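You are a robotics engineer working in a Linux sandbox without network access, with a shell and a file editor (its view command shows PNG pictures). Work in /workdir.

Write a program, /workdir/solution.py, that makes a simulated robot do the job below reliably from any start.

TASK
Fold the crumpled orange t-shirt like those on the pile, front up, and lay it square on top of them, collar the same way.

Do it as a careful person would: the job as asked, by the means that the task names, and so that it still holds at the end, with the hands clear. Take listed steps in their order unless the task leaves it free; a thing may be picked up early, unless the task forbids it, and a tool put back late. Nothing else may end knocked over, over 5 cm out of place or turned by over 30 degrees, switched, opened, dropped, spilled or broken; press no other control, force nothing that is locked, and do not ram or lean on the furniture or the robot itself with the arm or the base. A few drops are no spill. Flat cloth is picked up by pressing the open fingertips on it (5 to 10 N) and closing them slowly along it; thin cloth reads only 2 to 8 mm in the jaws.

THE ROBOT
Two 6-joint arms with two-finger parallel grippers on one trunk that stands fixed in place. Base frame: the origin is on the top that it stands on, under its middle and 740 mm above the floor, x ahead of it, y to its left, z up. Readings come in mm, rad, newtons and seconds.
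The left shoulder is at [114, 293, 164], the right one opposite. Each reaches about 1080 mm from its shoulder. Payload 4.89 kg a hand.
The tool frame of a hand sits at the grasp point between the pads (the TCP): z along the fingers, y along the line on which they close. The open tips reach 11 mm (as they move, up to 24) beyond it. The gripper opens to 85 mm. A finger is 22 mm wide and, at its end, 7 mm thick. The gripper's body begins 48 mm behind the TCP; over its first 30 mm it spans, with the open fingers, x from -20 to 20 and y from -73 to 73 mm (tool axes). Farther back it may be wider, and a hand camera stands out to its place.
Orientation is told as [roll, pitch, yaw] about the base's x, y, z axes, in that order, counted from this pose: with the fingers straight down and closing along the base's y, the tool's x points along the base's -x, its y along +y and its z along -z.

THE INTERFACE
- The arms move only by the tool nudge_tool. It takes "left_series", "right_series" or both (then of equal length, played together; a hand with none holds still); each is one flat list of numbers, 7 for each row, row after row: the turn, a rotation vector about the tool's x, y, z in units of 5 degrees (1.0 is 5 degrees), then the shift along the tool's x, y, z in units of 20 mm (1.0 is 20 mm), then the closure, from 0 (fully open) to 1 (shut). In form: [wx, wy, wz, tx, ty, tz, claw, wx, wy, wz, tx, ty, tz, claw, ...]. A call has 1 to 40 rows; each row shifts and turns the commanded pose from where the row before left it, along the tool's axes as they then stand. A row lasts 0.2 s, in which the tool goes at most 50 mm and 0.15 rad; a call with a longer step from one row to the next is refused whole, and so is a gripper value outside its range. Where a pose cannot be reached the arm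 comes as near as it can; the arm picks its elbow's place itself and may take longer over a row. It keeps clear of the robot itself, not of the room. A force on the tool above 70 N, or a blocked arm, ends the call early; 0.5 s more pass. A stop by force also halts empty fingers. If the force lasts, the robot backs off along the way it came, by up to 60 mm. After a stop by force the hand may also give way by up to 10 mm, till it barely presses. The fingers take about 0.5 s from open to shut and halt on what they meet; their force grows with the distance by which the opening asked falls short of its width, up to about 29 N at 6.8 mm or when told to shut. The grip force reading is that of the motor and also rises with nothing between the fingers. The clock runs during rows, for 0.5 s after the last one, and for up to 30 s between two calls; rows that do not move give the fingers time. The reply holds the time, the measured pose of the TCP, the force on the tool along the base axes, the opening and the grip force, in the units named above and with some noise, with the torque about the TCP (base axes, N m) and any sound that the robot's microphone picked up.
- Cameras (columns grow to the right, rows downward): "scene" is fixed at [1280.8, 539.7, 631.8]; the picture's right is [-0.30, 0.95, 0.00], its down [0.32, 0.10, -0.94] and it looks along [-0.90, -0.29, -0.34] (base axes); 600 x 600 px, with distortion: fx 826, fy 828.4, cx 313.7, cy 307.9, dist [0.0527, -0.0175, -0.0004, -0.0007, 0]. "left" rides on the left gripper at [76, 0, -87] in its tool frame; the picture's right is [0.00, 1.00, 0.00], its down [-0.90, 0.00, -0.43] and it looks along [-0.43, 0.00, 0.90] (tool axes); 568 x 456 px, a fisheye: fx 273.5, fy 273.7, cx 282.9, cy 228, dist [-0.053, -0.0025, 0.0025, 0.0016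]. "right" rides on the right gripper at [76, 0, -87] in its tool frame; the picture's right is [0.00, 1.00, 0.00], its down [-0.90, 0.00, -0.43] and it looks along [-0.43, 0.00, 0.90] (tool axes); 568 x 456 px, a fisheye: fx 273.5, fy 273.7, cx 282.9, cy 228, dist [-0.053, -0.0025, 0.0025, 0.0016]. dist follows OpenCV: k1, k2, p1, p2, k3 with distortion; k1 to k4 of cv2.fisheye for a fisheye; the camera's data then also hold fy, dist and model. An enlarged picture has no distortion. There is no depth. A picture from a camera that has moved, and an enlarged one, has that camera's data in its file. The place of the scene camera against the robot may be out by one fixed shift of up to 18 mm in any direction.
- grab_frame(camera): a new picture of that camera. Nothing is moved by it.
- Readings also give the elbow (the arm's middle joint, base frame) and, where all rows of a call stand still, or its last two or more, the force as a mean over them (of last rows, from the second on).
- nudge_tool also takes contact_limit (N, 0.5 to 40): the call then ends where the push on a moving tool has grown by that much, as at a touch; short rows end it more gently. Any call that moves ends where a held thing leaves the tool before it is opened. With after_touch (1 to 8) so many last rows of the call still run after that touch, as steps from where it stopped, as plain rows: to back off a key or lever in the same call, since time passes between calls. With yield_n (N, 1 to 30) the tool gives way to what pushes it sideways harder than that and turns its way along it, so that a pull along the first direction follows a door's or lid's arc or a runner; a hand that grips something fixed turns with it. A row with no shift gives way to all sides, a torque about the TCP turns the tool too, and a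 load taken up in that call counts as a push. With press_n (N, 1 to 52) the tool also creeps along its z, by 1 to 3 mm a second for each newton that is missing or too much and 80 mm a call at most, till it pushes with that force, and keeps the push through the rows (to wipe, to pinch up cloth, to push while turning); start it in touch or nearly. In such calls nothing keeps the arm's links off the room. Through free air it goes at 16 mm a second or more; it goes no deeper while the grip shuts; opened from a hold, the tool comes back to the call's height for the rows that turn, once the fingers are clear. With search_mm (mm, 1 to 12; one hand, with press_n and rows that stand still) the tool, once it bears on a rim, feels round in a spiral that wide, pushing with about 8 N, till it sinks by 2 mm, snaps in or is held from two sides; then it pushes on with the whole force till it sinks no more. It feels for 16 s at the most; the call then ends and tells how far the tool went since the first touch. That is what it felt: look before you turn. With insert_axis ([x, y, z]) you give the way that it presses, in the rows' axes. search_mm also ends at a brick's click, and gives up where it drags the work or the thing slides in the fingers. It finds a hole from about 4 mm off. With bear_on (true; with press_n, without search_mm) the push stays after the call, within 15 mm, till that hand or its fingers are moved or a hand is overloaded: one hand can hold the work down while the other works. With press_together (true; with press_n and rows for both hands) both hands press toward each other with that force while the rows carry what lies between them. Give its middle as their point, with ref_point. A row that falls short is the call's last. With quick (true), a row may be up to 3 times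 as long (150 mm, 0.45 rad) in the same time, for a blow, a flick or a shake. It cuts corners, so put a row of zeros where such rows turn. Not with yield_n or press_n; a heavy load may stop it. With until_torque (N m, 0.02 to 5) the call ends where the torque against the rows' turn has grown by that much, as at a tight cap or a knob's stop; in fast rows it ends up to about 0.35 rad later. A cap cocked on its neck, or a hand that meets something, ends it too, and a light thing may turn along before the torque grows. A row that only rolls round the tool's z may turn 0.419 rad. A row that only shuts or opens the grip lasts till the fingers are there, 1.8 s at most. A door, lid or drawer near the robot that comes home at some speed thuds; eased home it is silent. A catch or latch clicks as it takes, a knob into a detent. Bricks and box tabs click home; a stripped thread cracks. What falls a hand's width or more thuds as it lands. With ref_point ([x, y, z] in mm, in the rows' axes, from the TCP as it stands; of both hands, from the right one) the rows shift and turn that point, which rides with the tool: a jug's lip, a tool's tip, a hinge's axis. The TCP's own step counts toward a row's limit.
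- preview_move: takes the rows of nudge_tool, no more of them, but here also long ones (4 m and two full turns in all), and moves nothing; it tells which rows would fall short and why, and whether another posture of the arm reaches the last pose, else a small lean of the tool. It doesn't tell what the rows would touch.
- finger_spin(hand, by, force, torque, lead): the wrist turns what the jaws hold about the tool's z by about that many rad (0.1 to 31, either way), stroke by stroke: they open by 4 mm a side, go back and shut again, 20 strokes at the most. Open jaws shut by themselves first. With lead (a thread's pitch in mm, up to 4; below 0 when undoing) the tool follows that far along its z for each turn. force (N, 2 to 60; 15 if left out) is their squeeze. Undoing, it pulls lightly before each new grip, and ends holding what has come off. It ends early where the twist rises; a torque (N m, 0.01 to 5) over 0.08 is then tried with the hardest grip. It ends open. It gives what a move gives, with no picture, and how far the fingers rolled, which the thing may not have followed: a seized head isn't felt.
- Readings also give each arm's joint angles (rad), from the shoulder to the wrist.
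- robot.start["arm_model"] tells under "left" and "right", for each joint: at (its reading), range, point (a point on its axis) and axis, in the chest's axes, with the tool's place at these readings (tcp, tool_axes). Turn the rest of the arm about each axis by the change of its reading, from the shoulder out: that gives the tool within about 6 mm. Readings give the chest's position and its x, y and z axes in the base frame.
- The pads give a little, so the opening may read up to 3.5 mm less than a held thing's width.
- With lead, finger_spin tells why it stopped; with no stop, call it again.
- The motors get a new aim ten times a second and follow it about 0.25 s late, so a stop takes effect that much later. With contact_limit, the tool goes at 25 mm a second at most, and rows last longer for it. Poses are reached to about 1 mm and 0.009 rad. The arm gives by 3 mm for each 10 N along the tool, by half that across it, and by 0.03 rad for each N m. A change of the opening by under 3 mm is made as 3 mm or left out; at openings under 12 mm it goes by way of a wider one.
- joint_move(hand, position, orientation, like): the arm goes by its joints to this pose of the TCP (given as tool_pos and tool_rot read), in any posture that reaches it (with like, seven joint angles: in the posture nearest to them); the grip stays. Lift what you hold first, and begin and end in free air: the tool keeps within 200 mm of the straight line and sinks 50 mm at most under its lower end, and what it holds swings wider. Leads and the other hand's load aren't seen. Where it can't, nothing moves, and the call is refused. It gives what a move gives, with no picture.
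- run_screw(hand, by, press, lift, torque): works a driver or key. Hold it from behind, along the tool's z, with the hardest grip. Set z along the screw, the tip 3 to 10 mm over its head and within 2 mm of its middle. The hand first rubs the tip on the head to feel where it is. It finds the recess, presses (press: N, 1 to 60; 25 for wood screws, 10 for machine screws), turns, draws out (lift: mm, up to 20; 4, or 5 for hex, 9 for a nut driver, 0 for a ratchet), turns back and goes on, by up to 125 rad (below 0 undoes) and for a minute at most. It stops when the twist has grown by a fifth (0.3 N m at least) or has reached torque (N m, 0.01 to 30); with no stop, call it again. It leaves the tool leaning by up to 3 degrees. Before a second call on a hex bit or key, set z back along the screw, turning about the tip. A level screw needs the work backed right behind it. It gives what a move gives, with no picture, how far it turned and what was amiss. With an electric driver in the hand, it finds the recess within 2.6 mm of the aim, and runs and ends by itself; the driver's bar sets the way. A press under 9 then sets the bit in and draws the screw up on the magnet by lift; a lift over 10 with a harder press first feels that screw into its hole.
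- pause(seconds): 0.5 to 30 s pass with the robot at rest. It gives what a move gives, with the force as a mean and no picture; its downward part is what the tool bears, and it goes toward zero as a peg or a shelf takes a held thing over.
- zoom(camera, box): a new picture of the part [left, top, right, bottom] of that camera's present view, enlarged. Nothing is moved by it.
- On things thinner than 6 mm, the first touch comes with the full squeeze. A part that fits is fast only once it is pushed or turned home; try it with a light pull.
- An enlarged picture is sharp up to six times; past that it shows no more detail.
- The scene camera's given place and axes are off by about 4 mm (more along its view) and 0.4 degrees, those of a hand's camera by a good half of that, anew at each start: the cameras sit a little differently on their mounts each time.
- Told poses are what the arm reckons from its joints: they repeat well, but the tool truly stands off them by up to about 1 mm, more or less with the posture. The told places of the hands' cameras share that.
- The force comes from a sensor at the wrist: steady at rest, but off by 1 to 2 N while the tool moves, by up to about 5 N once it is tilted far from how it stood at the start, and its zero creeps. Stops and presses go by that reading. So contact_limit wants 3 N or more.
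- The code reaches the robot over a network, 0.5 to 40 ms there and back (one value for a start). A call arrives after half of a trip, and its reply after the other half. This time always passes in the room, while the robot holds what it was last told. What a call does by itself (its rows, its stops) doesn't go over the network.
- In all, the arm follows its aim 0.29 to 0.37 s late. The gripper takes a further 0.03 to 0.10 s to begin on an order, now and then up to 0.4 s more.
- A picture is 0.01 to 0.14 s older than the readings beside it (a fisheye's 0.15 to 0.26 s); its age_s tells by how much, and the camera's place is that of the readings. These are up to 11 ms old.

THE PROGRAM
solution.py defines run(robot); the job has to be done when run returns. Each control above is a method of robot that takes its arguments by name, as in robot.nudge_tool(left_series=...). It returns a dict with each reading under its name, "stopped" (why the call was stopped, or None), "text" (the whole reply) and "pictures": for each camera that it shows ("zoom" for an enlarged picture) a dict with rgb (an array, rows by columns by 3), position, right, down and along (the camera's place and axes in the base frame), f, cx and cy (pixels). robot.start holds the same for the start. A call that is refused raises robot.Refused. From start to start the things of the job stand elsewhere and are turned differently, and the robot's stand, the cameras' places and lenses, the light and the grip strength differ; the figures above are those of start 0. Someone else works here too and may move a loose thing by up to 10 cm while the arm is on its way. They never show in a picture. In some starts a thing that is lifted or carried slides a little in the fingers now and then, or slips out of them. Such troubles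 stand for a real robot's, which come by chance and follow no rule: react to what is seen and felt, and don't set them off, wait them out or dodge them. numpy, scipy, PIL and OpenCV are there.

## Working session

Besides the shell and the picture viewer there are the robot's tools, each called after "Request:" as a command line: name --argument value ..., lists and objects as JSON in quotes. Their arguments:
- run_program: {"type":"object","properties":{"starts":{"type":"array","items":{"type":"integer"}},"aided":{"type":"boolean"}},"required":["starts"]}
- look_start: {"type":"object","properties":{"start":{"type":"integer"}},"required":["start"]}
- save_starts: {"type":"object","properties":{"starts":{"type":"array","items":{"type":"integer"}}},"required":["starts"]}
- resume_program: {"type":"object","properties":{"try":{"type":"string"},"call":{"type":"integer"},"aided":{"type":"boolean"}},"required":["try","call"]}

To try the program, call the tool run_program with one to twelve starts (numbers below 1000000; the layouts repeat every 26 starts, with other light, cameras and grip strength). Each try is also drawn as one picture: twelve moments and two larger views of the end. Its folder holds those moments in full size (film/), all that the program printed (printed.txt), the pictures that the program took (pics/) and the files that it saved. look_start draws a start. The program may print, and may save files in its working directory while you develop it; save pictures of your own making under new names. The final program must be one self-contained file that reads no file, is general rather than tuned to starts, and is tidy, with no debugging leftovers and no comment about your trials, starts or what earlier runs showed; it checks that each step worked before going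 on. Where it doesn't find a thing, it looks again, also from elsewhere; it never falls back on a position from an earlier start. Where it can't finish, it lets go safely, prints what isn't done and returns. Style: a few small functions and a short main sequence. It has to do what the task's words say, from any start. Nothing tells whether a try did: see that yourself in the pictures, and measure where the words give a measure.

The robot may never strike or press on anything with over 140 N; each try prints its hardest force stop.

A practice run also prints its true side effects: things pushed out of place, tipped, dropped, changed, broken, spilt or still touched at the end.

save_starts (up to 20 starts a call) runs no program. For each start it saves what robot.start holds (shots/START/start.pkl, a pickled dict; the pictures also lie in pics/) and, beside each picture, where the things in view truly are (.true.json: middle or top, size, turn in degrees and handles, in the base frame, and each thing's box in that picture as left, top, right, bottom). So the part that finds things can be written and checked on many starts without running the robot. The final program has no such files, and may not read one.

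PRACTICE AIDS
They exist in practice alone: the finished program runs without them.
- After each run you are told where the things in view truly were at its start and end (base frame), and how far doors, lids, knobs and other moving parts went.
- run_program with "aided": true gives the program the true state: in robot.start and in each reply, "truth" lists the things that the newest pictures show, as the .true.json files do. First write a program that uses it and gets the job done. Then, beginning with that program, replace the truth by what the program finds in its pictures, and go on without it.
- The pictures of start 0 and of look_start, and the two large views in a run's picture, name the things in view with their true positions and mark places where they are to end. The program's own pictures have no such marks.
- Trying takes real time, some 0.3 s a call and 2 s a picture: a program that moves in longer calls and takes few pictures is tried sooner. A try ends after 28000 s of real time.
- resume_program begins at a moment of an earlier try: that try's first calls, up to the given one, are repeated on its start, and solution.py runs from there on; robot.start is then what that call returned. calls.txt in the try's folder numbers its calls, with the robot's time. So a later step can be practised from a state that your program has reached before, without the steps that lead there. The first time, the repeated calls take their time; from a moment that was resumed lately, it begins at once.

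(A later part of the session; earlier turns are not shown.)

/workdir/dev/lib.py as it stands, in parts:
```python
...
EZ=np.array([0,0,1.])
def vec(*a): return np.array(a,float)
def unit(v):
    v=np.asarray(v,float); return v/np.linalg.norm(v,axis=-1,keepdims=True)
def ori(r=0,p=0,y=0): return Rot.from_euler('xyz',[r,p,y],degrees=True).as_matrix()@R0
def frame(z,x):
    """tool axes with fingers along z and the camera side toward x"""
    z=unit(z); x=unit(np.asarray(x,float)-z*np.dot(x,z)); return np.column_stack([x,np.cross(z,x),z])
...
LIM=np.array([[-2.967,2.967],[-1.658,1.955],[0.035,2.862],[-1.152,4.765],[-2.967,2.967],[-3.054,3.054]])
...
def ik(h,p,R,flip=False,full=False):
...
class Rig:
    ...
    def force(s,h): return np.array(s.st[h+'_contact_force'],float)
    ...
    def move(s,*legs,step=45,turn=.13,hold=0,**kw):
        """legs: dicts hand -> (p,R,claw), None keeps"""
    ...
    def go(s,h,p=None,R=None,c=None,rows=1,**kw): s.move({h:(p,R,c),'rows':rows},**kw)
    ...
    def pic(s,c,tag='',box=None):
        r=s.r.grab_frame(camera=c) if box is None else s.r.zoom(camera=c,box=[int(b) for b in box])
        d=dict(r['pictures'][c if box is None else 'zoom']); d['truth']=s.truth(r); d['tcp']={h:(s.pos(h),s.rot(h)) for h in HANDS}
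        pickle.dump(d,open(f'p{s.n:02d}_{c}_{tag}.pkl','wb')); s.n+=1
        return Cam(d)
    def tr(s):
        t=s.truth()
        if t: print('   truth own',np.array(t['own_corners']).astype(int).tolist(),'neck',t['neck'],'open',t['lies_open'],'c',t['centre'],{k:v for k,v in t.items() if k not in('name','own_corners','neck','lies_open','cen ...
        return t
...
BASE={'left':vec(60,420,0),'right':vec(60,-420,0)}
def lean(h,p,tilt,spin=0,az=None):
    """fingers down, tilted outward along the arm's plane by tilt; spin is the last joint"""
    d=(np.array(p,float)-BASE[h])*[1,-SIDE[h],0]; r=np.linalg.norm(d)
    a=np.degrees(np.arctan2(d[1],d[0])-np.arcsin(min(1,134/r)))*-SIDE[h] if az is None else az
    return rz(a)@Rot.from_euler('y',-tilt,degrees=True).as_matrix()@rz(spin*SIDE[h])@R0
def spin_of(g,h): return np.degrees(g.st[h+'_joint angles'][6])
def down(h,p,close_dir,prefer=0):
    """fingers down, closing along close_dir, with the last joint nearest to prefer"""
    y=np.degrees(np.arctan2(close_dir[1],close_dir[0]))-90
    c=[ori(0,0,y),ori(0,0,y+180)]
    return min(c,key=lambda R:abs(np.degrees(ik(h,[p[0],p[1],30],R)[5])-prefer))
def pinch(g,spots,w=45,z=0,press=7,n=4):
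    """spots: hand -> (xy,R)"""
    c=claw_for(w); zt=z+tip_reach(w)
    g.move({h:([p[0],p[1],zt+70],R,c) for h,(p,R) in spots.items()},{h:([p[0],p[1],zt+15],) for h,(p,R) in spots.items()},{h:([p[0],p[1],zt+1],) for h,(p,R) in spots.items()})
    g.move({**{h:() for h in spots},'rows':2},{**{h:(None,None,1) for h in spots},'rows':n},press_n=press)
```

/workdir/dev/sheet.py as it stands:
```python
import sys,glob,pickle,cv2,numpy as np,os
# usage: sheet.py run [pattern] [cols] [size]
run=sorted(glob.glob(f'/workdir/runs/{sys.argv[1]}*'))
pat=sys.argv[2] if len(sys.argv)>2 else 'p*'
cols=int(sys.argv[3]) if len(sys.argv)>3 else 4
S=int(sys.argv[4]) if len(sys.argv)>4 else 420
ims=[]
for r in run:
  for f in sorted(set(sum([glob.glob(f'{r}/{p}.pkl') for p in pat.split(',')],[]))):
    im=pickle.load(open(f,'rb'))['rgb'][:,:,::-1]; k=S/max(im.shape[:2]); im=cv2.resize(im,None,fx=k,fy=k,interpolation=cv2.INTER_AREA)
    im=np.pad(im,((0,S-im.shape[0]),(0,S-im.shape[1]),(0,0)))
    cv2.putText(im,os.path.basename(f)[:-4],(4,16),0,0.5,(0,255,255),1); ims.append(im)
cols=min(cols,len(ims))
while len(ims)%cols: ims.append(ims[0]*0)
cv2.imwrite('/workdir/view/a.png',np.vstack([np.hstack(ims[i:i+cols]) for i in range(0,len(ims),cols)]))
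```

View /workdir/view/a.png

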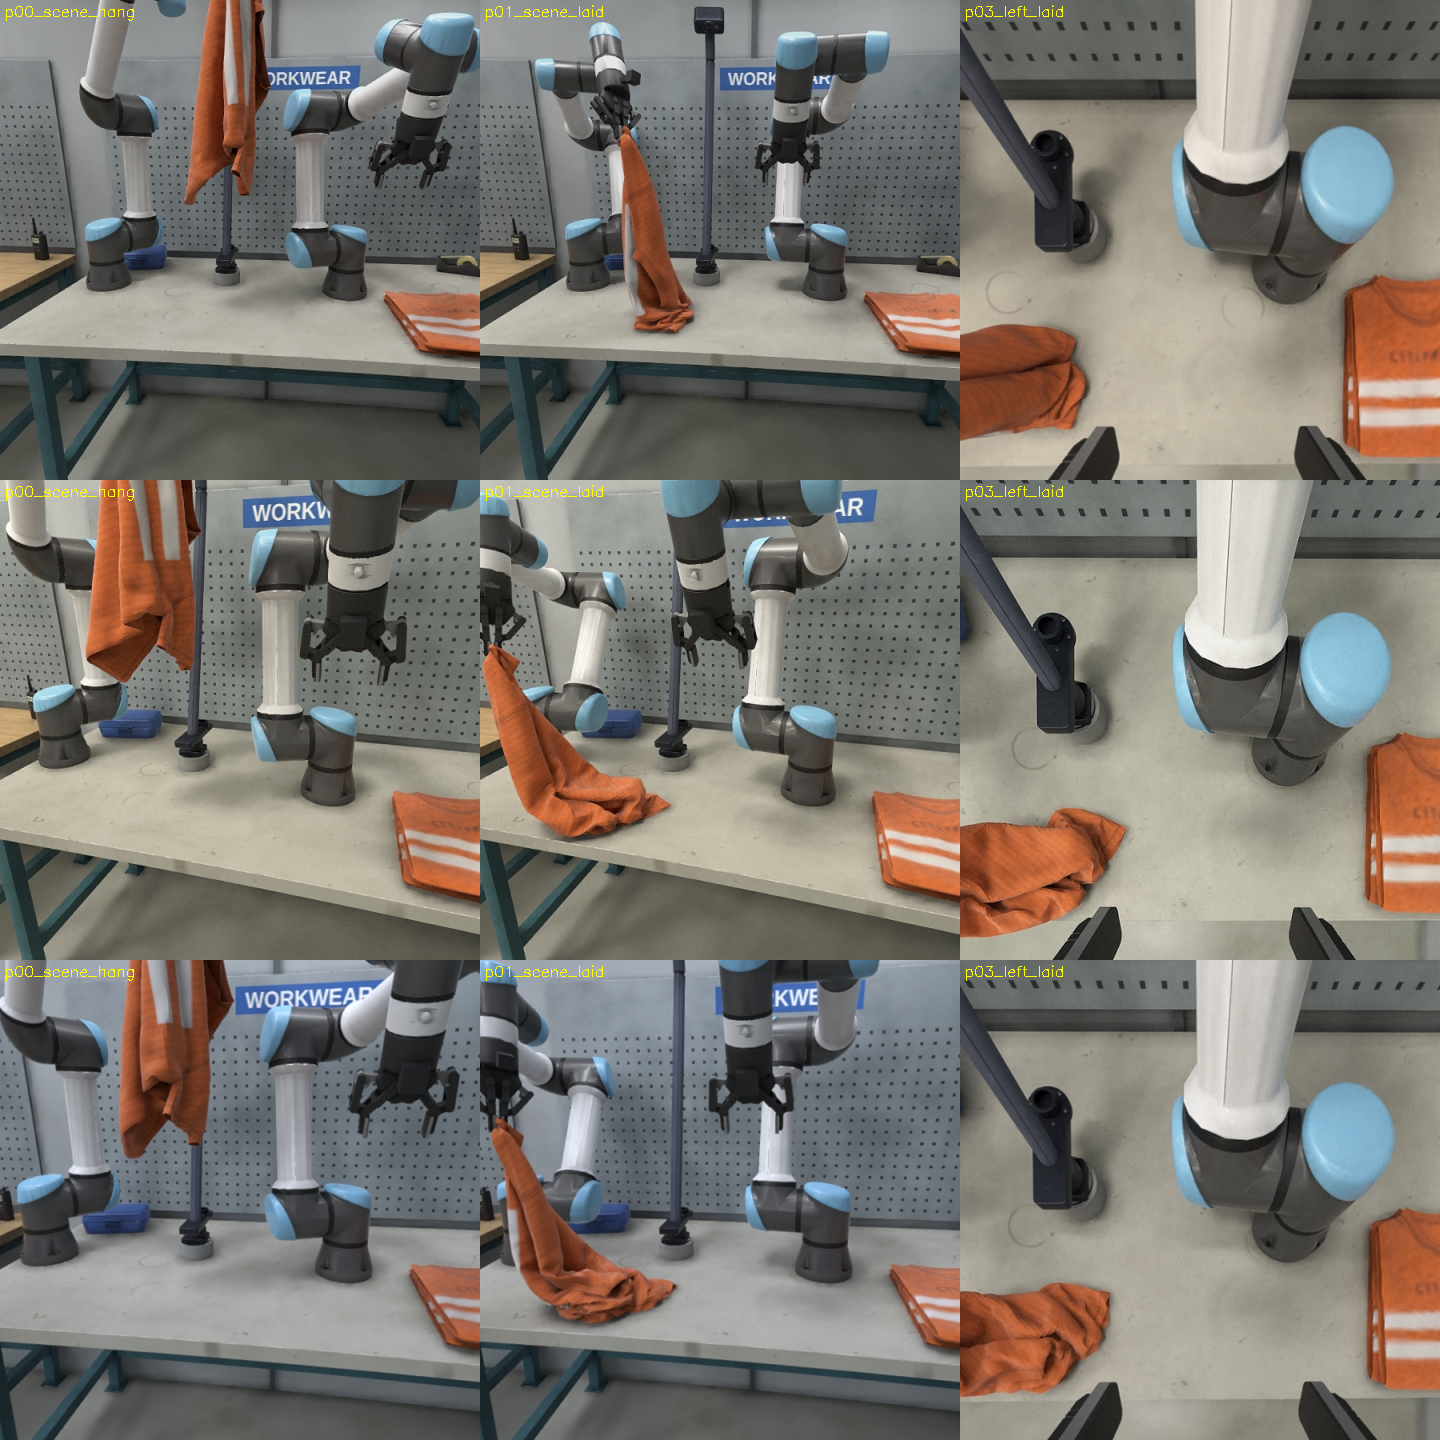

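View /workdir/view/b.png

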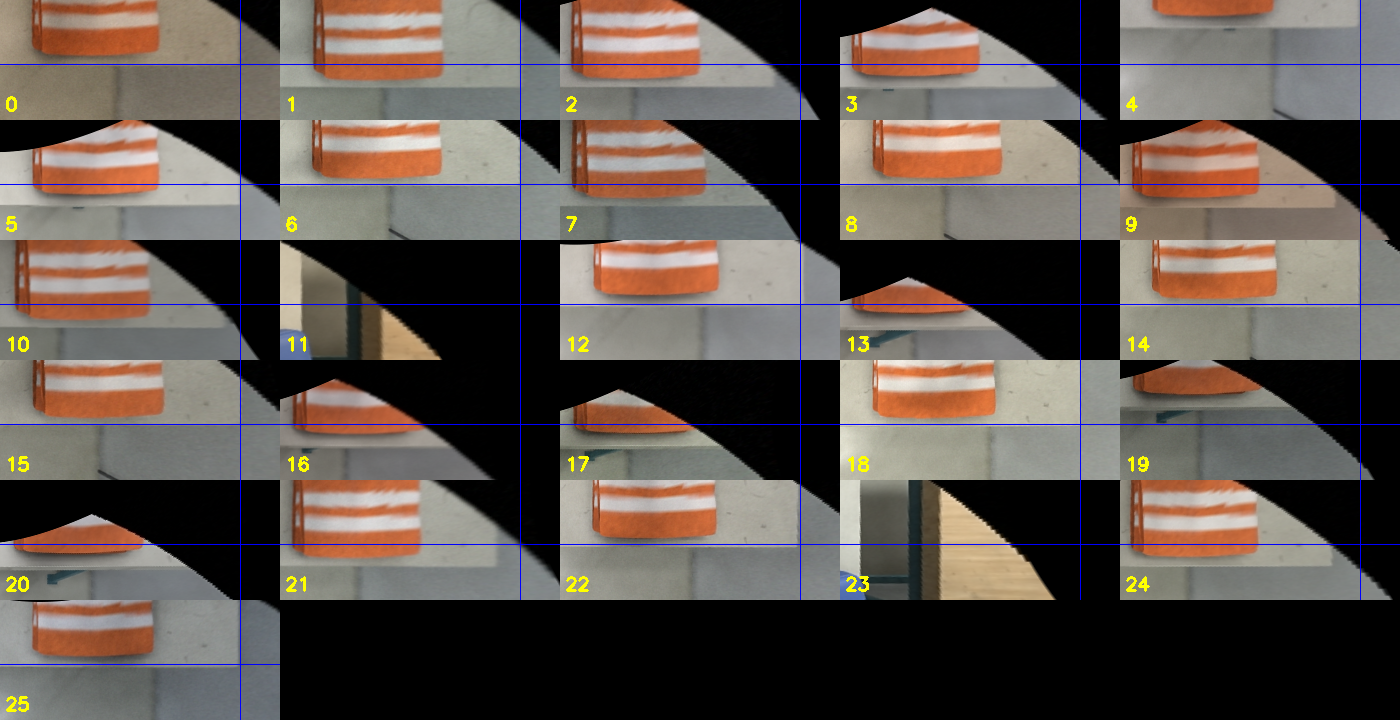

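```bash
cd /workdir && cat >> dev/lib.py <<'E'
def seg_pts(a,b,r,n):
    return np.column_stack([np.linspace(a,b,n),np.full(n,r)])
def balls(h,p,R,flip=False):
    r=ik(h,p,R,flip,True)
    if r is None: return None
    q,P=r
    upper=np.vstack([seg_pts(P[0],P[1],66,4),seg_pts(P[1],P[2],48,9),seg_pts(P[2],P[3],66,4)])
    fore=seg_pts(P[3],P[4],42,9)
    wrist=np.vstack([seg_pts(P[4],P[5],48,4),seg_pts(P[5],P[6],48,3)])
    hand=np.vstack([seg_pts(P[6],p-R[:,2]*90,44,5),seg_pts(p+R@vec(0,40,-62),p+R@vec(0,-40,-62),25,3),[[*(p+R@vec(82,0,-100)),36]],[[*p,18]]])
    return q,upper,fore,wrist,hand
def gap(A,B): return (np.linalg.norm(A[:,None,:3]-B[None,:,:3],axis=-1)-A[:,None,3]-B[None,:,3]).min()
MAST=np.vstack([seg_pts(vec(0,0,110),vec(-190,0,860),18,30),[[-195,0,900,60]],seg_pts(vec(-80,0,100),vec(65,0,100),30,6),[[0,0,30,50]]])
def margins(h,p,R,flip=False):
    p=np.array(p,float); b=balls(h,p,R,flip)
    if b is None: return {'reach':-1}
    q,upper,fore,wrist,hand=b; allb=np.vstack(b[1:]); foot=seg_pts(BASE[h]+[0,0,10],BASE[h]+[0,0,170],72,4)
    return {'joint':min((q-LIM[:,0]).min(),(LIM[:,1]-q).min())*300,'wall':(allb[:,0]-allb[:,3]).min()+275,'mast':gap(allb,MAST),
            'self':min(gap(np.vstack([wrist,hand]),np.vstack([upper,foot])),gap(hand[2:],fore))}
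def worst(h,p,R,flip=False):
    m=margins(h,p,R,flip); k=min(m,key=m.get); return k,round(m[k])
def cross_gap(a,b):
    A,B=balls('left',np.array(a[0],float),a[1]),balls('right',np.array(b[0],float),b[1])
    return -1 if A is None or B is None else round(gap(np.vstack(A[1:]),np.vstack(B[1:])))
_play=Rig.play
def play(s,paths,**kw):
    for h,path in paths.items():
        w=min(((worst(h,p,R)[::-1],i) for i,(p,R,c) in list(enumerate(path))[::-2]))
        if w[0][0]<5: print('   WARN',h,w,path[w[1]][0])
    _play(s,paths,**kw)
Rig.play=play
def start_no(): return int(os.getcwd().split('start')[-1].split('_')[0])
def tilt(R,toward,deg):
    """tilts the fingers toward a horizontal direction"""
    return Rot.from_rotvec(np.radians(deg)*unit(np.cross(-EZ,[toward[0],toward[1],0]))).as_matrix()@R
def look_pose(cam,target,up):
    """tool pose that puts the camera at cam, with target 20 degrees above the picture's middle"""
    R=frame(np.array(target,float)-cam,up); R=R@Rot.from_euler('y',0,degrees=True).as_matrix()
    return np.array(cam,float)-R@vec(76,0,-87),R
E
cat > solution.py <<'E'
import sys; sys.path.insert(0,'/workdir/dev')
from lib import *
def run(robot):
    g=Rig(robot); t=g.tr(); c=np.array(t['centre']); s=np.array(t['own_corners'][3]); k=start_no()
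    d=unit((s-c)[:2]); R=down('right',s,[-d[1],d[0]],60)
    g.move({'left':([400,450,400],ori(0,25,0)),'right':([s[0],s[1],200],R)})
    pinch(g,{'right':(s,R)},w=70)
    sp=spin_of(g,'right')
    p1=[250,50,500]; p2=[250,150,800]
    g.move({'right':(p1,lean('right',p1,10,sp))},{'right':(p2,lean('right',p2,70,100))},quick=True,step=80,turn=.25,hold=3); g.tr()
    p1=[250,-120,250]; p2=[260,-230,130]
    g.move({'right':(p1,lean('right',p1,0,100))},{'right':(p2,lean('right',p2,-15,100))}); t=g.tr()
    g.go('left',[330,200,300],ori(0,10,0))
    g.pic('left','laid',box=[130,0,430,300])
    s=np.array(t['own_corners'][1]); d=unit((s-t['centre'])[:2]); R=down('left',s,[-d[1],d[0]],90)
    pinch(g,{'left':(s[:2]-d*20,R)},w=60)
    RL=tilt(ori(0,0,90),[0,-1],20); RR=tilt(ori(0,0,-90),[0,1],20)
    g.move({'left':([330,250,300],RL),'right':([330,-250,300],RR)},{'left':([350,320,560],RL),'right':([350,-320,560],RR)})
    for y in (320,335,345,355,365,375):
        g.move({'left':([350,y,560],RL),'right':([350,-y,560],RR)},hold=3)
        if g.force('right')[1]-g.force('left')[1]>8: break
    g.tr(); g.pic('scene','diag')
    y-=10
    def both(x,z,tl=0): return {'left':([x,y,z],tilt(RL,[-1,0],tl+.01)),'right':([x,-y,z],tilt(RR,[-1,0],tl+.01))}
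    if k in (1008,18,11):
        g.move(both(200,500,20),both(550,120,0))
    else:
        g.move(both(600,480),both(600,60),both(230,50,40))
    g.tr(); g.pic('scene','laid2'); g.pic('left','laid2')
E
cd dev; python3 -c "
from lib import *
RR=tilt(ori(0,0,-90),[0,1],20)
for p,t in (([250,50,500],10),([250,150,800],70),([250,-120,250],0),([260,-230,130],-15)): print(ik('right',p,lean('right',p,t,100)),worst('right',p,lean('right',p,t,100)))
for p,t in (([330,-250,300],0),([350,-375,560],0),([200,-350,500],20),([550,-350,120],0),([600,-350,480],0),([230,-350,50],40)): print(ik('right',p,tilt(RR,[-1,0],t+.01)),margins('right',p,tilt(RR,[-1,0],t+.01)))
print(margins('right',[334,-152,506],lean('right',[334,-152,506],30,140)))
"
```

```text
[ 0.92 -0.05  1.27  1.4   1.57  1.75] ('self', 93)
[ 1.02 -0.03  1.07  2.26  1.57  1.75] ('self', 93)
[ 0.62 -0.38  2.12  1.74  1.57  1.75] ('wall', 61)
[ 0.25 -0.35  2.38  1.77  1.57  1.75] ('self', 93)
[-0.18 -0.6   2.12  1.45  1.23  1.38] {'joint': np.float64(221.62723184844754), 'wall': np.float64(32.9831744079836), 'mast': np.float64(162.09274709619135), 'self': np.float64(109.96150047995272)}
[-0.61 -0.35  1.25  0.69  1.29  0.94] {'joint': np.float64(363.3004473187905), 'wall': np.float64(154.0251300119223), 'mast': np.float64(175.47314208146935), 'self': np.float64(107.21538694612067)}
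[-0.72 -0.57  1.49  0.43  1.53  0.9 ] {'joint': np.float64(327.6162847384497), 'wall': np.float64(102.26428877478463), 'mast': np.float64(101.03670856547703), 'self': np.float64(94.36230796099645)}
[-0.3   0.12  2.07  2.08  1.24  1.25] {'joint': np.float64(239.05158591046853), 'wall': np.float64(269.0), 'mast': np.float64(201.50890118892926), 'self': np.float64(109.46300168102988)}
[-0.27  0.13  1.1   1.13  1.24  1.28] {'joint': np.float64(319.2579360129959), 'wall': np.float64(269.0), 'mast': np.float64(199.982077847362), 'self': np.float64(109.60071265761192)}
[-0.48 -0.11  2.52  1.65  1.54  1.21] {'joint': np.float64(101.77842122782899), 'wall': np.float64(231.56461539825676), 'mast': np.float64(213.80889694681014), 'self': np.float64(51.14219679402058)}
{'joint': np.float64(183.16171416238157), 'wall': np.float64(15.363306053430051), 'mast': np.float64(204.7379660553388), 'self': np.float64(92.61970775925033)}
```

Request:
run_program --starts '[1008,18,11,26,10,22]' --aided true

```text
start 1008: the program ran to its end; ended at 40 s after 20 calls; force stops 0; side effects: ww tee is still touched; pressed on ww panel with the arm or base; picture: runs/008_start1008/film.png
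truly, at the start (base frame, mm): orange t-shirt middle [269.0, 92.0, 41.0], its own corners (two of the hem, then the upper outer ends) [[306.0, 89.0, 2.0], [368.0, 160.0, 2.0], [243.0, 146.0, 1.0], [380.0, -7.0, 1.0]], the middle of its top edge [259.0, 96.0, 3.0], 14% lying open
truly, at the end (base frame, mm): orange t-shirt middle [345.0, -334.0, 37.0], its own corners (two of the hem, then the upper outer ends) [[305.0, -309.0, 23.0], [226.0, -162.0, 7.0], [381.0, -202.0, 1.0], [551.0, -356.0, 93.0]], the middle of its top edge [264.0, -291.0, 46.0], 22% lying open; folded orange t-shirt middle [262.0, 674.0, 29.0], turned 91.0 degrees; folded orange t-shirt middle [244.0, 669.0, 9.0], turned 89.0 degrees
truly, parts that move: lunch box lid turns from 0 (shut) to 105 (open) degrees: -0 at the start, -0 to -0 on the way, -0 at the end
ar: 220 N stops so far: 2 stopped in row 3 (left hand): the arm was blocked; the commanded pose is now the measured one
   WARN left ((-2, 'wall'), 0) [268.91 185.69 236.54]
mv13 t=30.2 real=332 L [274 194 255] F[0.4 0.3 0.4] w0.0 R [ 304 -259  284] F[ 0.  -0.2 -1.5] w5.2 stopped in row 4 (left hand): the arm was blocked; the commanded pose is now the measured one the left upper arm leant on something, up to 35 N hardest press of base, trunk or arm so far: 220 N stops so far: 3 stopped in row 4 (left hand): the arm was blocked; the commanded pose is now the measured one
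   WARN left ((-1, 'wall'), 0) [283.85 213.22 293.12]
mv11 t=31.1 real=343 L [276 198 262] F[ 0.8 -0.6  0.6] w0.0 R [ 306 -261  291] F[ 0.6  0.1 -1.3] w5.2 stopped in row 2 (left hand): the arm was blocked (upper arm on something outside); the commanded pose is now the measured one the left upper arm leant on something, up to 40 N hardest press of base, trunk or arm so far: 220 N stops so far: 4 stopped in row 2 (left hand): the arm was blocked (upper arm on something outside); the commanded pose is now the measured one
   WARN left ((0, 'wall'), 0) [285.69 217.54 298.99]
mv11 t=32.1 real=354 L [281 206 277] F[0.1 0.1 0.9] w0.0 R [ 308 -266  305] F[ 0.4  0.  -1.3] w5.2 stopped in row 3 (left hand): the arm was blocked (upper arm on something outside); the commanded pose is now the measured one the left upper arm leant on something, up to 39 N hardest press of base, trunk or arm so far: 220 N stops so far: 5 stopped in row 3 (left hand): the arm was blocked (upper arm on something outside); the commanded pose is now the measured one
mv11 t=35.0 real=387 L [349 365 560] F[-0.1 -0.7  0.6] w0.0 R [ 349 -364  560] F[ 0.1 -0.3 -2. ] w5.2  the left upper arm leant on something, up to 13 N hardest press of base, trunk or arm so far: 220 N stops so far: 5
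mv4 t=36.4 real=401 L [350 375 561] F[ 0.7 -0.2  1.1] w0.0 R [ 350 -375  560] F[-0.4  0.5 -1.5] w5.2  hardest press of base, trunk or arm so far: 220 N stops so far: 5
   truth own [[328, -303, 77], [226, -162, 7], [381, -202, 1], [351, -367, 532]] neck [317.0, -273.0, 200.0] open 0.15 c [339.0, -318.0, 196.0] {'top_z': 569.0}
mv16 t=40.4 real=458 L [552 367 121] F[-0.3 -0.6  1. ] w0.0 R [ 551 -364  121] F[ 0.3 -0.2 -0.5] w5.2  hardest press of base, trunk or arm so far: 220 N stops so far: 5
   truth own [[305, -309, 23], [226, -162, 7], [381, -202, 1], [551, -356, 93]] neck [264.0, -291.0, 46.0] open 0.22 c [345.0, -334.0, 37.0] {'top_z': 129.0}

start 18: the program ran to its end; ended at 40 s after 16 calls; force stops 1, the hardest at 70 N; side effects: ww tee is still touched; picture: runs/008_start18/film.png
truly, at the start (base frame, mm): orange t-shirt middle [210.0, 135.0, 41.0], its own corners (two of the hem, then the upper outer ends) [[241.0, 114.0, 2.0], [330.0, 145.0, 2.0], [214.0, 194.0, 1.0], [258.0, -7.0, 1.0]], the middle of its top edge [204.0, 143.0, 3.0], 14% lying open; folded orange t-shirt middle [212.0, 724.0, 29.0], turned 91.0 degrees; folded orange t-shirt middle [194.0, 719.0, 9.0], turned 89.0 degrees
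truly, at the end (base frame, mm): orange t-shirt middle [436.0, 29.0, 29.0], its own corners (two of the hem, then the upper outer ends) [[579.0, 204.0, -35.0], [515.0, 337.0, -114.0], [278.0, 97.0, 1.0], [551.0, -313.0, 95.0]], the middle of its top edge [282.0, -198.0, 2.0], 56% lying open
   truth own [[241, 114, 2], [330, 145, 2], [214, 194, 1], [258, -7, 1]] neck [204.0, 143.0, 3.0] open 0.14 c [210.0, 135.0, 41.0] {'top_z': 125.0}
mv10 t=2.8 real=2 L [400 450 400] F[ 0.4  0.4 -0.7] w85.2 R [258  -7 201] F[-0.2 -0.1  0. ] w85.2 
mv6 t=4.7 real=9 R [258  -8  18] F[-0.8 -1.7  7.8] w71.2 
mv6 t=12.5 real=93 R [257  -8  27] F[-1.5  0.1  7.2] w7.2 
mv14 t=15.9 real=151 R [248 149 798] F[-2.4  3.2 -1.5] w4.5 
   truth own [[270, 216, 318], [157, 158, 90], [303, 190, 134], [256, 174, 791]] neck [190.0, 234.0, 441.0] open 0.09 c [248.0, 164.0, 425.0] {'top_z': 807.0}
mv18 t=20.2 real=206 R [ 260 -228  130] F[-0.3 -0.4 -0.1] w4.0 
   truth own [[227, 63, 27], [167, 76, 2], [243, 179, 12], [254, -226, 103]] neck [131.0, -6.0, 48.0] open 0.21 c [227.0, -43.0, 34.0] {'top_z': 137.0}
mv7 t=22.2 real=234 L [329 200 301] F[0.7 0.  0.1] w85.2 
mv19 t=26.7 real=294 L [178  57  24] F[-0.7  3.4 15.4] w61.5 
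mv6 t=29.9 real=356 L [178  56  31] F[ 2.6 -0.5  6. ] w10.0 
mv15 t=33.6 real=437 L [351 309 556] F[ -0.1 -35.9  -1.2] w8.5 R [ 348 -310  559] F[-0.2 36.4 -1.3] w3.5 
mv4 t=34.5 real=461 L [358 300 563] F[-0.1 -3.2 -1. ] w5.2 R [ 348 -313  559] F[-0.9  2.4 -0.5] w3.5 stopped in row 2 (left hand): the force on the tool passed its limit at 70 N (the readings are from after the stop); the commanded pose is now the measured one stops so far: 1, the hardest at 70 N stopped in row 2 (left hand): the force on the tool passed its limit at 70 N (the readings are from after the stop); the commanded pose is now the measured one
mv4 t=35.9 real=475 L [350 332 561] F[  0.7 -11.9  -1.3] w4.8 R [ 350 -333  560] F[ 0.1 12.  -1.3] w3.5  stops so far: 1, the hardest at 70 N
   truth own [[396, 203, 414], [378, 393, 329], [351, 95, 24], [351, -318, 536]] neck [328.0, -189.0, 200.0] open 0.13 c [348.0, 29.0, 371.0] {'top_z': 560.0}
mv16 t=39.8 real=522 L [549 331 120] F[-0.4 -9.6 -0.4] w4.5 R [ 550 -328  120] F[-1.  10.3 -0.4] w3.5  stops so far: 1, the hardest at 70 N
   truth own [[581, 203, -34], [517, 334, -114], [278, 97, 1], [551, -313, 95]] neck [282.0, -198.0, 2.0] open 0.55 c [436.0, 29.0, 29.0] {'top_z': 118.0}

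start 11: the program ran to its end; ended at 42 s after 20 calls; force stops 0; side effects: ww tee is still touched; picture: runs/008_start11/film.png
truly, at the start (base frame, mm): orange t-shirt middle [187.0, -9.0, 41.0], its own corners (two of the hem, then the upper outer ends) [[149.0, -10.0, 2.0], [96.0, -87.0, 2.0], [218.0, -59.0, 1.0], [65.0, 78.0, 1.0]], the middle of its top edge [197.0, -11.0, 3.0], 14% lying open; lunch box lid middle [552.0, 390.0, 67.0], turned to -0.0 degrees (shut 0.0, open 105.0); lunch box middle [555.0, 390.0, 22.0], turned -78.0 degrees
truly, at the end (base frame, mm): orange t-shirt middle [377.0, 382.0, 47.0], its own corners (two of the hem, then the upper outer ends) [[403.0, 373.0, 75.0], [544.0, 329.0, 105.0], [306.0, 354.0, 1.0], [308.0, 427.0, 1.0]], the middle of its top edge [371.0, 327.0, 2.0], 17% lying open; lunch box lid middle [552.0, 390.0, 67.0], turned to -0.0 degrees (shut 0.0, open 105.0); lunch box middle [555.0, 390.0, 22.0], turned -78.0 degrees
truly, parts that move: lunch box lid turns from 0 (shut) to 105 (open) degrees: -0 at the start, -0 to -0 on the way, -0 at the end
   truth own [[149, -10, 2], [96, -87, 2], [218, -59, 1], [65, 78, 1]] neck [197.0, -11.0, 3.0] open 0.14 c [187.0, -9.0, 41.0] {'top_z': 126.0}
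mv17 t=4.1 real=3 L [399 449 401] F[1.  1.4 0. ] w85.3 R [ 65  78 199] F[ 0.2  0.  -0.4] w85.3 
   WARN right ((-5, 'mast'), 3) [65.   78.   57.99]
mv6 t=5.6 real=4 R [65 78 68] F[ 0.7 -0.1  0.3] w70.9  right hand out of reach, approached as far as the arm can: row 4 (row 4: the arm would meet the robot's body; short by 10.0 mm and 0.0 rad)
   WARN right ((0, 'mast'), 1) [64.9 78.3 67.9]
mv6 t=8.2 real=20 R [66 78 56] F[0.1 0.  0.3] w0.0 
mv15 t=11.9 real=26 R [248 150 800] F[-1.9 -0.6 -1. ] w0.0 
   truth own [[149, -10, 2], [96, -87, 2], [218, -59, 1], [65, 78, 1]] neck [197.0, -11.0, 3.0] open 0.14 c [187.0, -9.0, 41.0] {'top_z': 125.0}
mv18 t=16.2 real=32 R [ 260 -226  128] F[ 0.2 -0.3  0.9] w0.0 
   truth own [[149, -10, 2], [96, -87, 2], [218, -59, 1], [65, 78, 1]] neck [197.0, -11.0, 3.0] open 0.14 c [187.0, -9.0, 41.0] {'top_z': 125.0}
mv7 t=18.2 real=35 L [331 200 299] F[0.4 1.  0.1] w85.3 
   WARN left ((-3, 'mast'), 12) [111.19 -73.98  19.24]
mv13 t=21.5 real=60 L [112 -75  26] F[-1.4  4.3 16.7] w60.5 
   WARN left ((-4, 'mast'), 1) [112.1 -75.3  25.5]
mv6 t=25.0 real=130 L [112 -76  34] F[-0.2  1.9  7.9] w7.9 
   WARN left ((-9, 'mast'), 0) [131.73 -46.    58.27]
mv17 t=29.1 real=199 L [352 320 556] F[ 0.  -0.4 -1.9] w7.2 R [ 349 -320  559] F[-0.5 -0.4  0. ] w0.0 
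mv4 t=30.5 real=215 L [350 320 561] F[ 0.1 -1.3 -2.4] w7.2 R [ 351 -320  560] F[-0.7  0.2  0. ] w0.0 
mv4 t=32.0 real=231 L [350 335 560] F[ 0.2 -1.1 -1.4] w7.2 R [ 350 -335  560] F[-0.5 -0.4  0. ] w0.0 
mv4 t=33.4 real=246 L [350 345 559] F[ 0.2 -1.1 -1.1] w7.2 R [ 350 -345  560] F[-0.7 -0.5  0.3] w0.0 
mv4 t=34.9 real=259 L [350 355 560] F[ 0.1 -0.7 -2.5] w7.2 R [ 350 -355  560] F[-0.6 -0.3  0.2] w0.0 
mv4 t=36.4 real=273 L [350 365 560] F[ 0.2 -1.3 -2. ] w7.2 R [ 350 -365  559] F[-0.4  0.   0.1] w0.0 
mv4 t=37.8 real=288 L [350 375 560] F[ 0.9 -0.3 -2. ] w7.2 R [ 350 -375  560] F[-0.3 -0.2  0. ] w0.0 
   truth own [[320, 387, 382], [349, 341, 533], [327, 330, 33], [306, 434, 18]] neck [371.0, 327.0, 2.0] open 0.08 c [368.0, 380.0, 252.0] {'top_z': 561.0}
mv16 t=41.8 real=350 L [549 365 121] F[-1.6 -0.9  4. ] w7.2 R [ 551 -367  121] F[-0.5 -0.3  0. ] w0.0 
   truth own [[403, 373, 75], [544, 329, 105], [306, 354, 1], [308, 427, 1]] neck [371.0, 327.0, 2.0] open 0.17 c [377.0, 382.0, 47.0] {'top_z': 130.0}

start 26: the program ran to its end; ended at 40 s after 15 calls; force stops 1, the hardest at 70 N; side effects: ww tee is still touched; picture: runs/008_start26/film.png
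truly, at the start (base frame, mm): orange t-shirt middle [235.0, 122.0, 41.0], its own corners (two of the hem, then the upper outer ends) [[269.0, 109.0, 2.0], [349.0, 159.0, 2.0], [225.0, 181.0, 1.0], [313.0, -5.0, 1.0]], the middle of its top edge [226.0, 129.0, 3.0], 14% lying open
truly, at the end (base frame, mm): orange t-shirt middle [609.0, 310.0, -109.0], its own corners (two of the hem, then the upper outer ends) [[618.0, 304.0, 14.0], [682.0, 455.0, -112.0], [693.0, 378.0, -119.0], [556.0, 158.0, -308.0]], the middle of its top edge [542.0, 289.0, 27.0], 10% lying open
   truth own [[269, 109, 2], [349, 159, 2], [225, 181, 1], [313, -5, 1]] neck [226.0, 129.0, 3.0] open 0.14 c [235.0, 122.0, 41.0] {'top_z': 125.0}
mv8 t=2.4 real=2 L [399 450 400] F[ 0.4  0.6 -0.7] w85.2 R [312  -5 200] F[ 0.2 -0.2  0.5] w85.2 
mv6 t=4.2 real=9 R [314  -5  18] F[-0.5 -1.   5.6] w71.3 
mv6 t=11.7 real=88 R [313  -5  27] F[-1.3 -1.1  7. ] w4.7 
mv15 t=15.4 real=150 R [246 150 797] F[ 0.5 -1.4 -1. ] w4.3 
   truth own [[286, 200, 316], [162, 206, 89], [318, 167, 135], [256, 173, 790]] neck [261.0, 262.0, 450.0] open 0.09 c [245.0, 171.0, 424.0] {'top_z': 805.0}
mv18 t=19.6 real=202 R [ 257 -229  129] F[-0.1  1.1 -0.3] w4.3 
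   truth own [[232, 70, 29], [155, 87, 2], [266, 180, 6], [251, -228, 103]] neck [162.0, -20.0, 66.0] open 0.2 c [226.0, -39.0, 34.0] {'top_z': 135.0}
mv7 t=21.7 real=228 L [330 200 299] F[ 0.4 -0.3 -0.3] w85.2 
mv20 t=27.1 real=288 L [167  66  25] F[-2.5 -1.  17.3] w62.3 
mv6 t=29.9 real=346 L [168  67  35] F[ 0.4 -0.3  9.2] w5.9 
mv15 t=34.2 real=421 L [350 310 557] F[  0.6 -33.4  -1. ] w4.0 R [ 350 -309  560] F[ 0.2 33.1 -0.7] w4.0 
mv4 t=35.7 real=441 L [350 318 560] F[  0.4 -39.4  -1.9] w4.0 R [ 349 -319  561] F[-0.1 39.6  0.5] w3.7 
   truth own [[357, 240, 485], [379, 355, 279], [389, 313, 303], [351, -302, 538]] neck [350.0, 172.0, 549.0] open 0.11 c [349.0, 104.0, 453.0] {'top_z': 570.0}
mv25 t=39.5 real=504 L [600 324 111] F[ 0.4 -0.8 -2. ] w4.0 R [ 603 -323  114] F[-0.3 -0.3  0.2] w0.0 stopped in row 17 (right hand): the force on the tool passed its limit at 70 N (the readings are from after the stop); the commanded pose is now the measured one stops so far: 1, the hardest at 70 N stopped in row 17 (right hand): the force on the tool passed its limit at 70 N (the readings are from after the stop); the commanded pose is now the measured one
   truth own [[612, 310, 14], [668, 464, -55], [699, 404, -104], [476, 152, -320]] neck [557.0, 258.0, 29.0] open 0.12 c [594.0, 319.0, -104.0] {'top_z': 109.0}

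start 10: the program ran to its end; ended at 41 s after 18 calls; force stops 0; side effects: ww tee is still touched; picture: runs/008_start10/film.png
truly, at the start (base frame, mm): orange t-shirt middle [196.0, -7.0, 41.0], its own corners (two of the hem, then the upper outer ends) [[232.0, -17.0, 2.0], [306.0, 43.0, 2.0], [180.0, 50.0, 1.0], [289.0, -124.0, 1.0]], the middle of its top edge [187.0, -2.0, 3.0], 14% lying open
truly, at the end (base frame, mm): orange t-shirt middle [331.0, 23.0, -5.0], its own corners (two of the hem, then the upper outer ends) [[373.0, 146.0, 18.0], [208.0, 356.0, 21.0], [458.0, 147.0, -204.0], [214.0, -340.0, 28.0]], the middle of its top edge [485.0, -187.0, -59.0], 48% lying open; folded orange t-shirt middle [244.0, 669.0, 9.0], turned 89.0 degrees; folded orange t-shirt middle [261.0, 674.0, 29.0], turned 91.0 degrees; lunch box lid middle [-152.0, -389.0, 67.0], turned to -0.0 degrees (shut 0.0, open 105.0); lunch box middle [-155.0, -390.0, 22.0], turned 102.0 degrees
truly, parts that move: lunch box lid turns from 0 (shut) to 105 (open) degrees: -0 at the start, -0 to -0 on the way, -0 at the end
14 t=27.0 real=306 L [235 171 139] F[ 0.  -0.7  0.8] w9.1 R [ 291 -238  202] F[-0.3  0.5 -0.8] w5.3 stopped in row 6 (left hand): the arm was blocked; the commanded pose is now the measured one the left upper arm leant on something, up to 57 N hardest press of base, trunk or arm so far: 53 N stops so far: 1 stopped in row 6 (left hand): the arm was blocked; the commanded pose is now the measured one
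   WARN left ((-19, 'wall'), 1) [256.24 198.17 215.22]
mv14 t=28.8 real=332 L [254 180 162] F[-0.5 -0.5  0.3] w9.1 R [ 295 -243  224] F[-0.2  0.5 -0.9] w5.3 stopped in row 3 (left hand): the arm was blocked; the commanded pose is now the measured one the left upper arm leant on something, up to 53 N hardest press of base, trunk or arm so far: 53 N stops so far: 2 stopped in row 3 (left hand): the arm was blocked; the commanded pose is now the measured one
   WARN left ((-7, 'wall'), 0) [263.96 195.59 201.53]
mv13 t=30.6 real=356 L [274 191 190] F[-0.7 -0.1  0.2] w9.1 R [ 299 -250  250] F[-0.3  0.8 -0.7] w5.3 stopped in row 3 (left hand): the arm was blocked; the commanded pose is now the measured one the left upper arm leant on something, up to 42 N hardest press of base, trunk or arm so far: 53 N stops so far: 3 stopped in row 3 (left hand): the arm was blocked; the commanded pose is now the measured one
   WARN left ((-2, 'wall'), 0) [281.6  206.04 227.  ]
mv13 t=32.6 real=381 L [297 211 238] F[ 0.1 -1.1  0.2] w8.9 R [ 305 -263  292] F[ 0.3  0.  -0.6] w5.3 stopped in row 4 (left hand): the arm was blocked (upper arm on something outside); the commanded pose is now the measured one the left upper arm leant on something, up to 37 N hardest press of base, trunk or arm so far: 53 N stops so far: 4 stopped in row 4 (left hand): the arm was blocked (upper arm on something outside); the commanded pose is now the measured one
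mv11 t=35.5 real=432 L [349 352 560] F[-0.4 -9.9 -0.4] w8.9 R [ 350 -352  560] F[-0.2 10.2 -1.2] w5.3  hardest press of base, trunk or arm so far: 53 N stops so far: 4
   truth own [[404, 158, 409], [350, 358, 527], [361, 163, 86], [350, -344, 532]] neck [367.0, -186.0, 217.0] open 0.11 c [357.0, 24.0, 411.0] {'top_z': 579.0}
mv25 t=41.2 real=511 L [229 350  50] F[ 0.5 -9.4  1.2] w8.4 R [ 232 -348   50] F[ 1.6 10.  -0.7] w5.3  hardest press of base, trunk or arm so far: 53 N stops so far: 4
   truth own [[373, 146, 18], [208, 356, 21], [455, 147, -203], [214, -340, 28]] neck [486.0, -187.0, -59.0] open 0.48 c [330.0, 23.0, -5.0] {'top_z': 64.0}

start 22: the program ran to its end; ended at 51 s after 20 calls; force stops 0; side effects: ww tee is still touched; picture: runs/008_start22/film.png
truly, at the start (base frame, mm): orange t-shirt middle [234.0, 149.0, 41.0], its own corners (two of the hem, then the upper outer ends) [[265.0, 128.0, 2.0], [354.0, 160.0, 2.0], [238.0, 208.0, 1.0], [283.0, 8.0, 1.0]], the middle of its top edge [227.0, 157.0, 3.0], 14% lying open; folded orange t-shirt middle [212.0, 724.0, 29.0], turned 91.0 degrees; folded orange t-shirt middle [194.0, 719.0, 9.0], turned 89.0 degrees
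truly, at the end (base frame, mm): orange t-shirt middle [398.0, -344.0, -176.0], its own corners (two of the hem, then the upper outer ends) [[467.0, -313.0, -261.0], [443.0, -222.0, -511.0], [407.0, -441.0, -450.0], [214.0, -362.0, 29.0]], the middle of its top edge [484.0, -366.0, -115.0], 12% lying open; folded orange t-shirt middle [194.0, 719.0, 9.0], turned 89.0 degrees; folded orange t-shirt middle [212.0, 724.0, 29.0], turned 91.0 degrees; lunch box lid middle [-202.0, -339.0, 67.0], turned to -0.0 degrees (shut 0.0, open 105.0); lunch box middle [-205.0, -340.0, 22.0], turned 102.0 degrees
truly, parts that move: lunch box lid turns from 0 (shut) to 105 (open) degrees: -0 at the start, -0 to -0 on the way, -0 at the end
   truth own [[265, 128, 2], [354, 160, 2], [238, 208, 1], [283, 8, 1]] neck [227.0, 157.0, 3.0] open 0.14 c [234.0, 149.0, 41.0] {'top_z': 125.0}
mv10 t=2.7 real=2 L [400 450 400] F[-0.5  0.4 -0.3] w85.2 R [283   8 200] F[ 0.6 -0.5  0.3] w85.2 
mv6 t=4.5 real=9 R [282   8  18] F[ 0.4 -1.7  6.1] w71.3 
mv6 t=12.1 real=113 R [282   9  27] F[-1.6 -1.4  7.4] w8.4 
mv14 t=15.5 real=165 R [252 149 798] F[-0.3 -0.9 -1.3] w7.7 
   truth own [[259, 204, 302], [222, 283, 79], [355, 144, 126], [267, 167, 790]] neck [313.0, 214.0, 435.0] open 0.09 c [265.0, 181.0, 413.0] {'top_z': 801.0}
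mv18 t=19.7 real=217 R [ 261 -230  130] F[ 0.4 -0.5  0.9] w4.8 
   truth own [[253, 71, 30], [141, 189, 2], [332, 155, 4], [255, -234, 105]] neck [284.0, 33.0, 78.0] open 0.22 c [235.0, -23.0, 33.0] {'top_z': 127.0}
mv7 t=21.8 real=244 L [329 201 299] F[ 0.3  0.7 -0.2] w85.2 
   WARN left ((4, 'wall'), 10) [205.26 180.06 154.23]
mv19 t=26.5 real=296 L [151 171  23] F[ 1.2  2.8 11.4] w61.7 
mv6 t=34.3 real=415 L [150 170  30] F[ 0.4 -0.6  6.9] w6.7 
   WARN left ((-31, 'wall'), 3) [240.15 210.05 165.1 ]
mv14 t=37.7 real=471 L [350 319 558] F[ 0.  -1.7 -1.1] w6.0 R [ 349 -318  560] F[ 0.8  0.9 -0.2] w4.8 
mv4 t=39.1 real=481 L [350 320 560] F[ 0.1 -2.  -1.1] w6.0 R [ 350 -320  561] F[ 0.1  1.2 -0.4] w4.8 
mv4 t=40.5 real=493 L [349 334 560] F[-0.2 -2.9 -0.7] w5.3 R [ 350 -335  560] F[0.4 2.3 0.1] w4.8 
mv4 t=41.9 real=506 L [350 345 560] F[-0.2 -4.2 -1.1] w5.3 R [ 350 -344  560] F[-0.1  3.1 -0.1] w4.8 
mv4 t=42.8 real=521 L [350 356 561] F[-0.1 -0.7 -0.5] w0.0 R [ 350 -356  560] F[ 0.  -0.7 -0.7] w4.8 stopped in row 3 (left hand): the held thing left the tool; the commanded pose is now the measured one stopped in row 3 (left hand): the held thing left the tool; the commanded pose is now the measured one
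mv4 t=44.2 real=533 L [350 364 560] F[-0.3 -0.2 -0.9] w0.0 R [ 350 -365  560] F[ 0.3  0.1 -0.7] w4.8 
mv4 t=45.6 real=545 L [350 376 560] F[-0.5 -0.1 -0.8] w0.0 R [ 350 -375  560] F[ 0.6 -0.3 -0.6] w4.8 
   truth own [[425, -373, 59], [346, -37, 15], [331, -183, 1], [351, -369, 534]] neck [399.0, -416.0, 186.0] open 0.13 c [348.0, -297.0, 181.0] {'top_z': 559.0}
mv25 t=51.3 real=614 L [230 365  50] F[-0.6  0.2  0.3] w0.0 R [ 230 -367   50] F[ 2.8 -2.2  1.1] w4.8 
   truth own [[467, -313, -260], [484, -218, -505], [436, -444, -451], [214, -362, 29]] neck [485.0, -364.0, -114.0] open 0.12 c [407.0, -343.0, -176.0] {'top_z': 55.0}
```

```bash
cd /workdir && python3 dev/sheet.py 008 'p01*,p02*' 4 450
```

```text
(no output)
```

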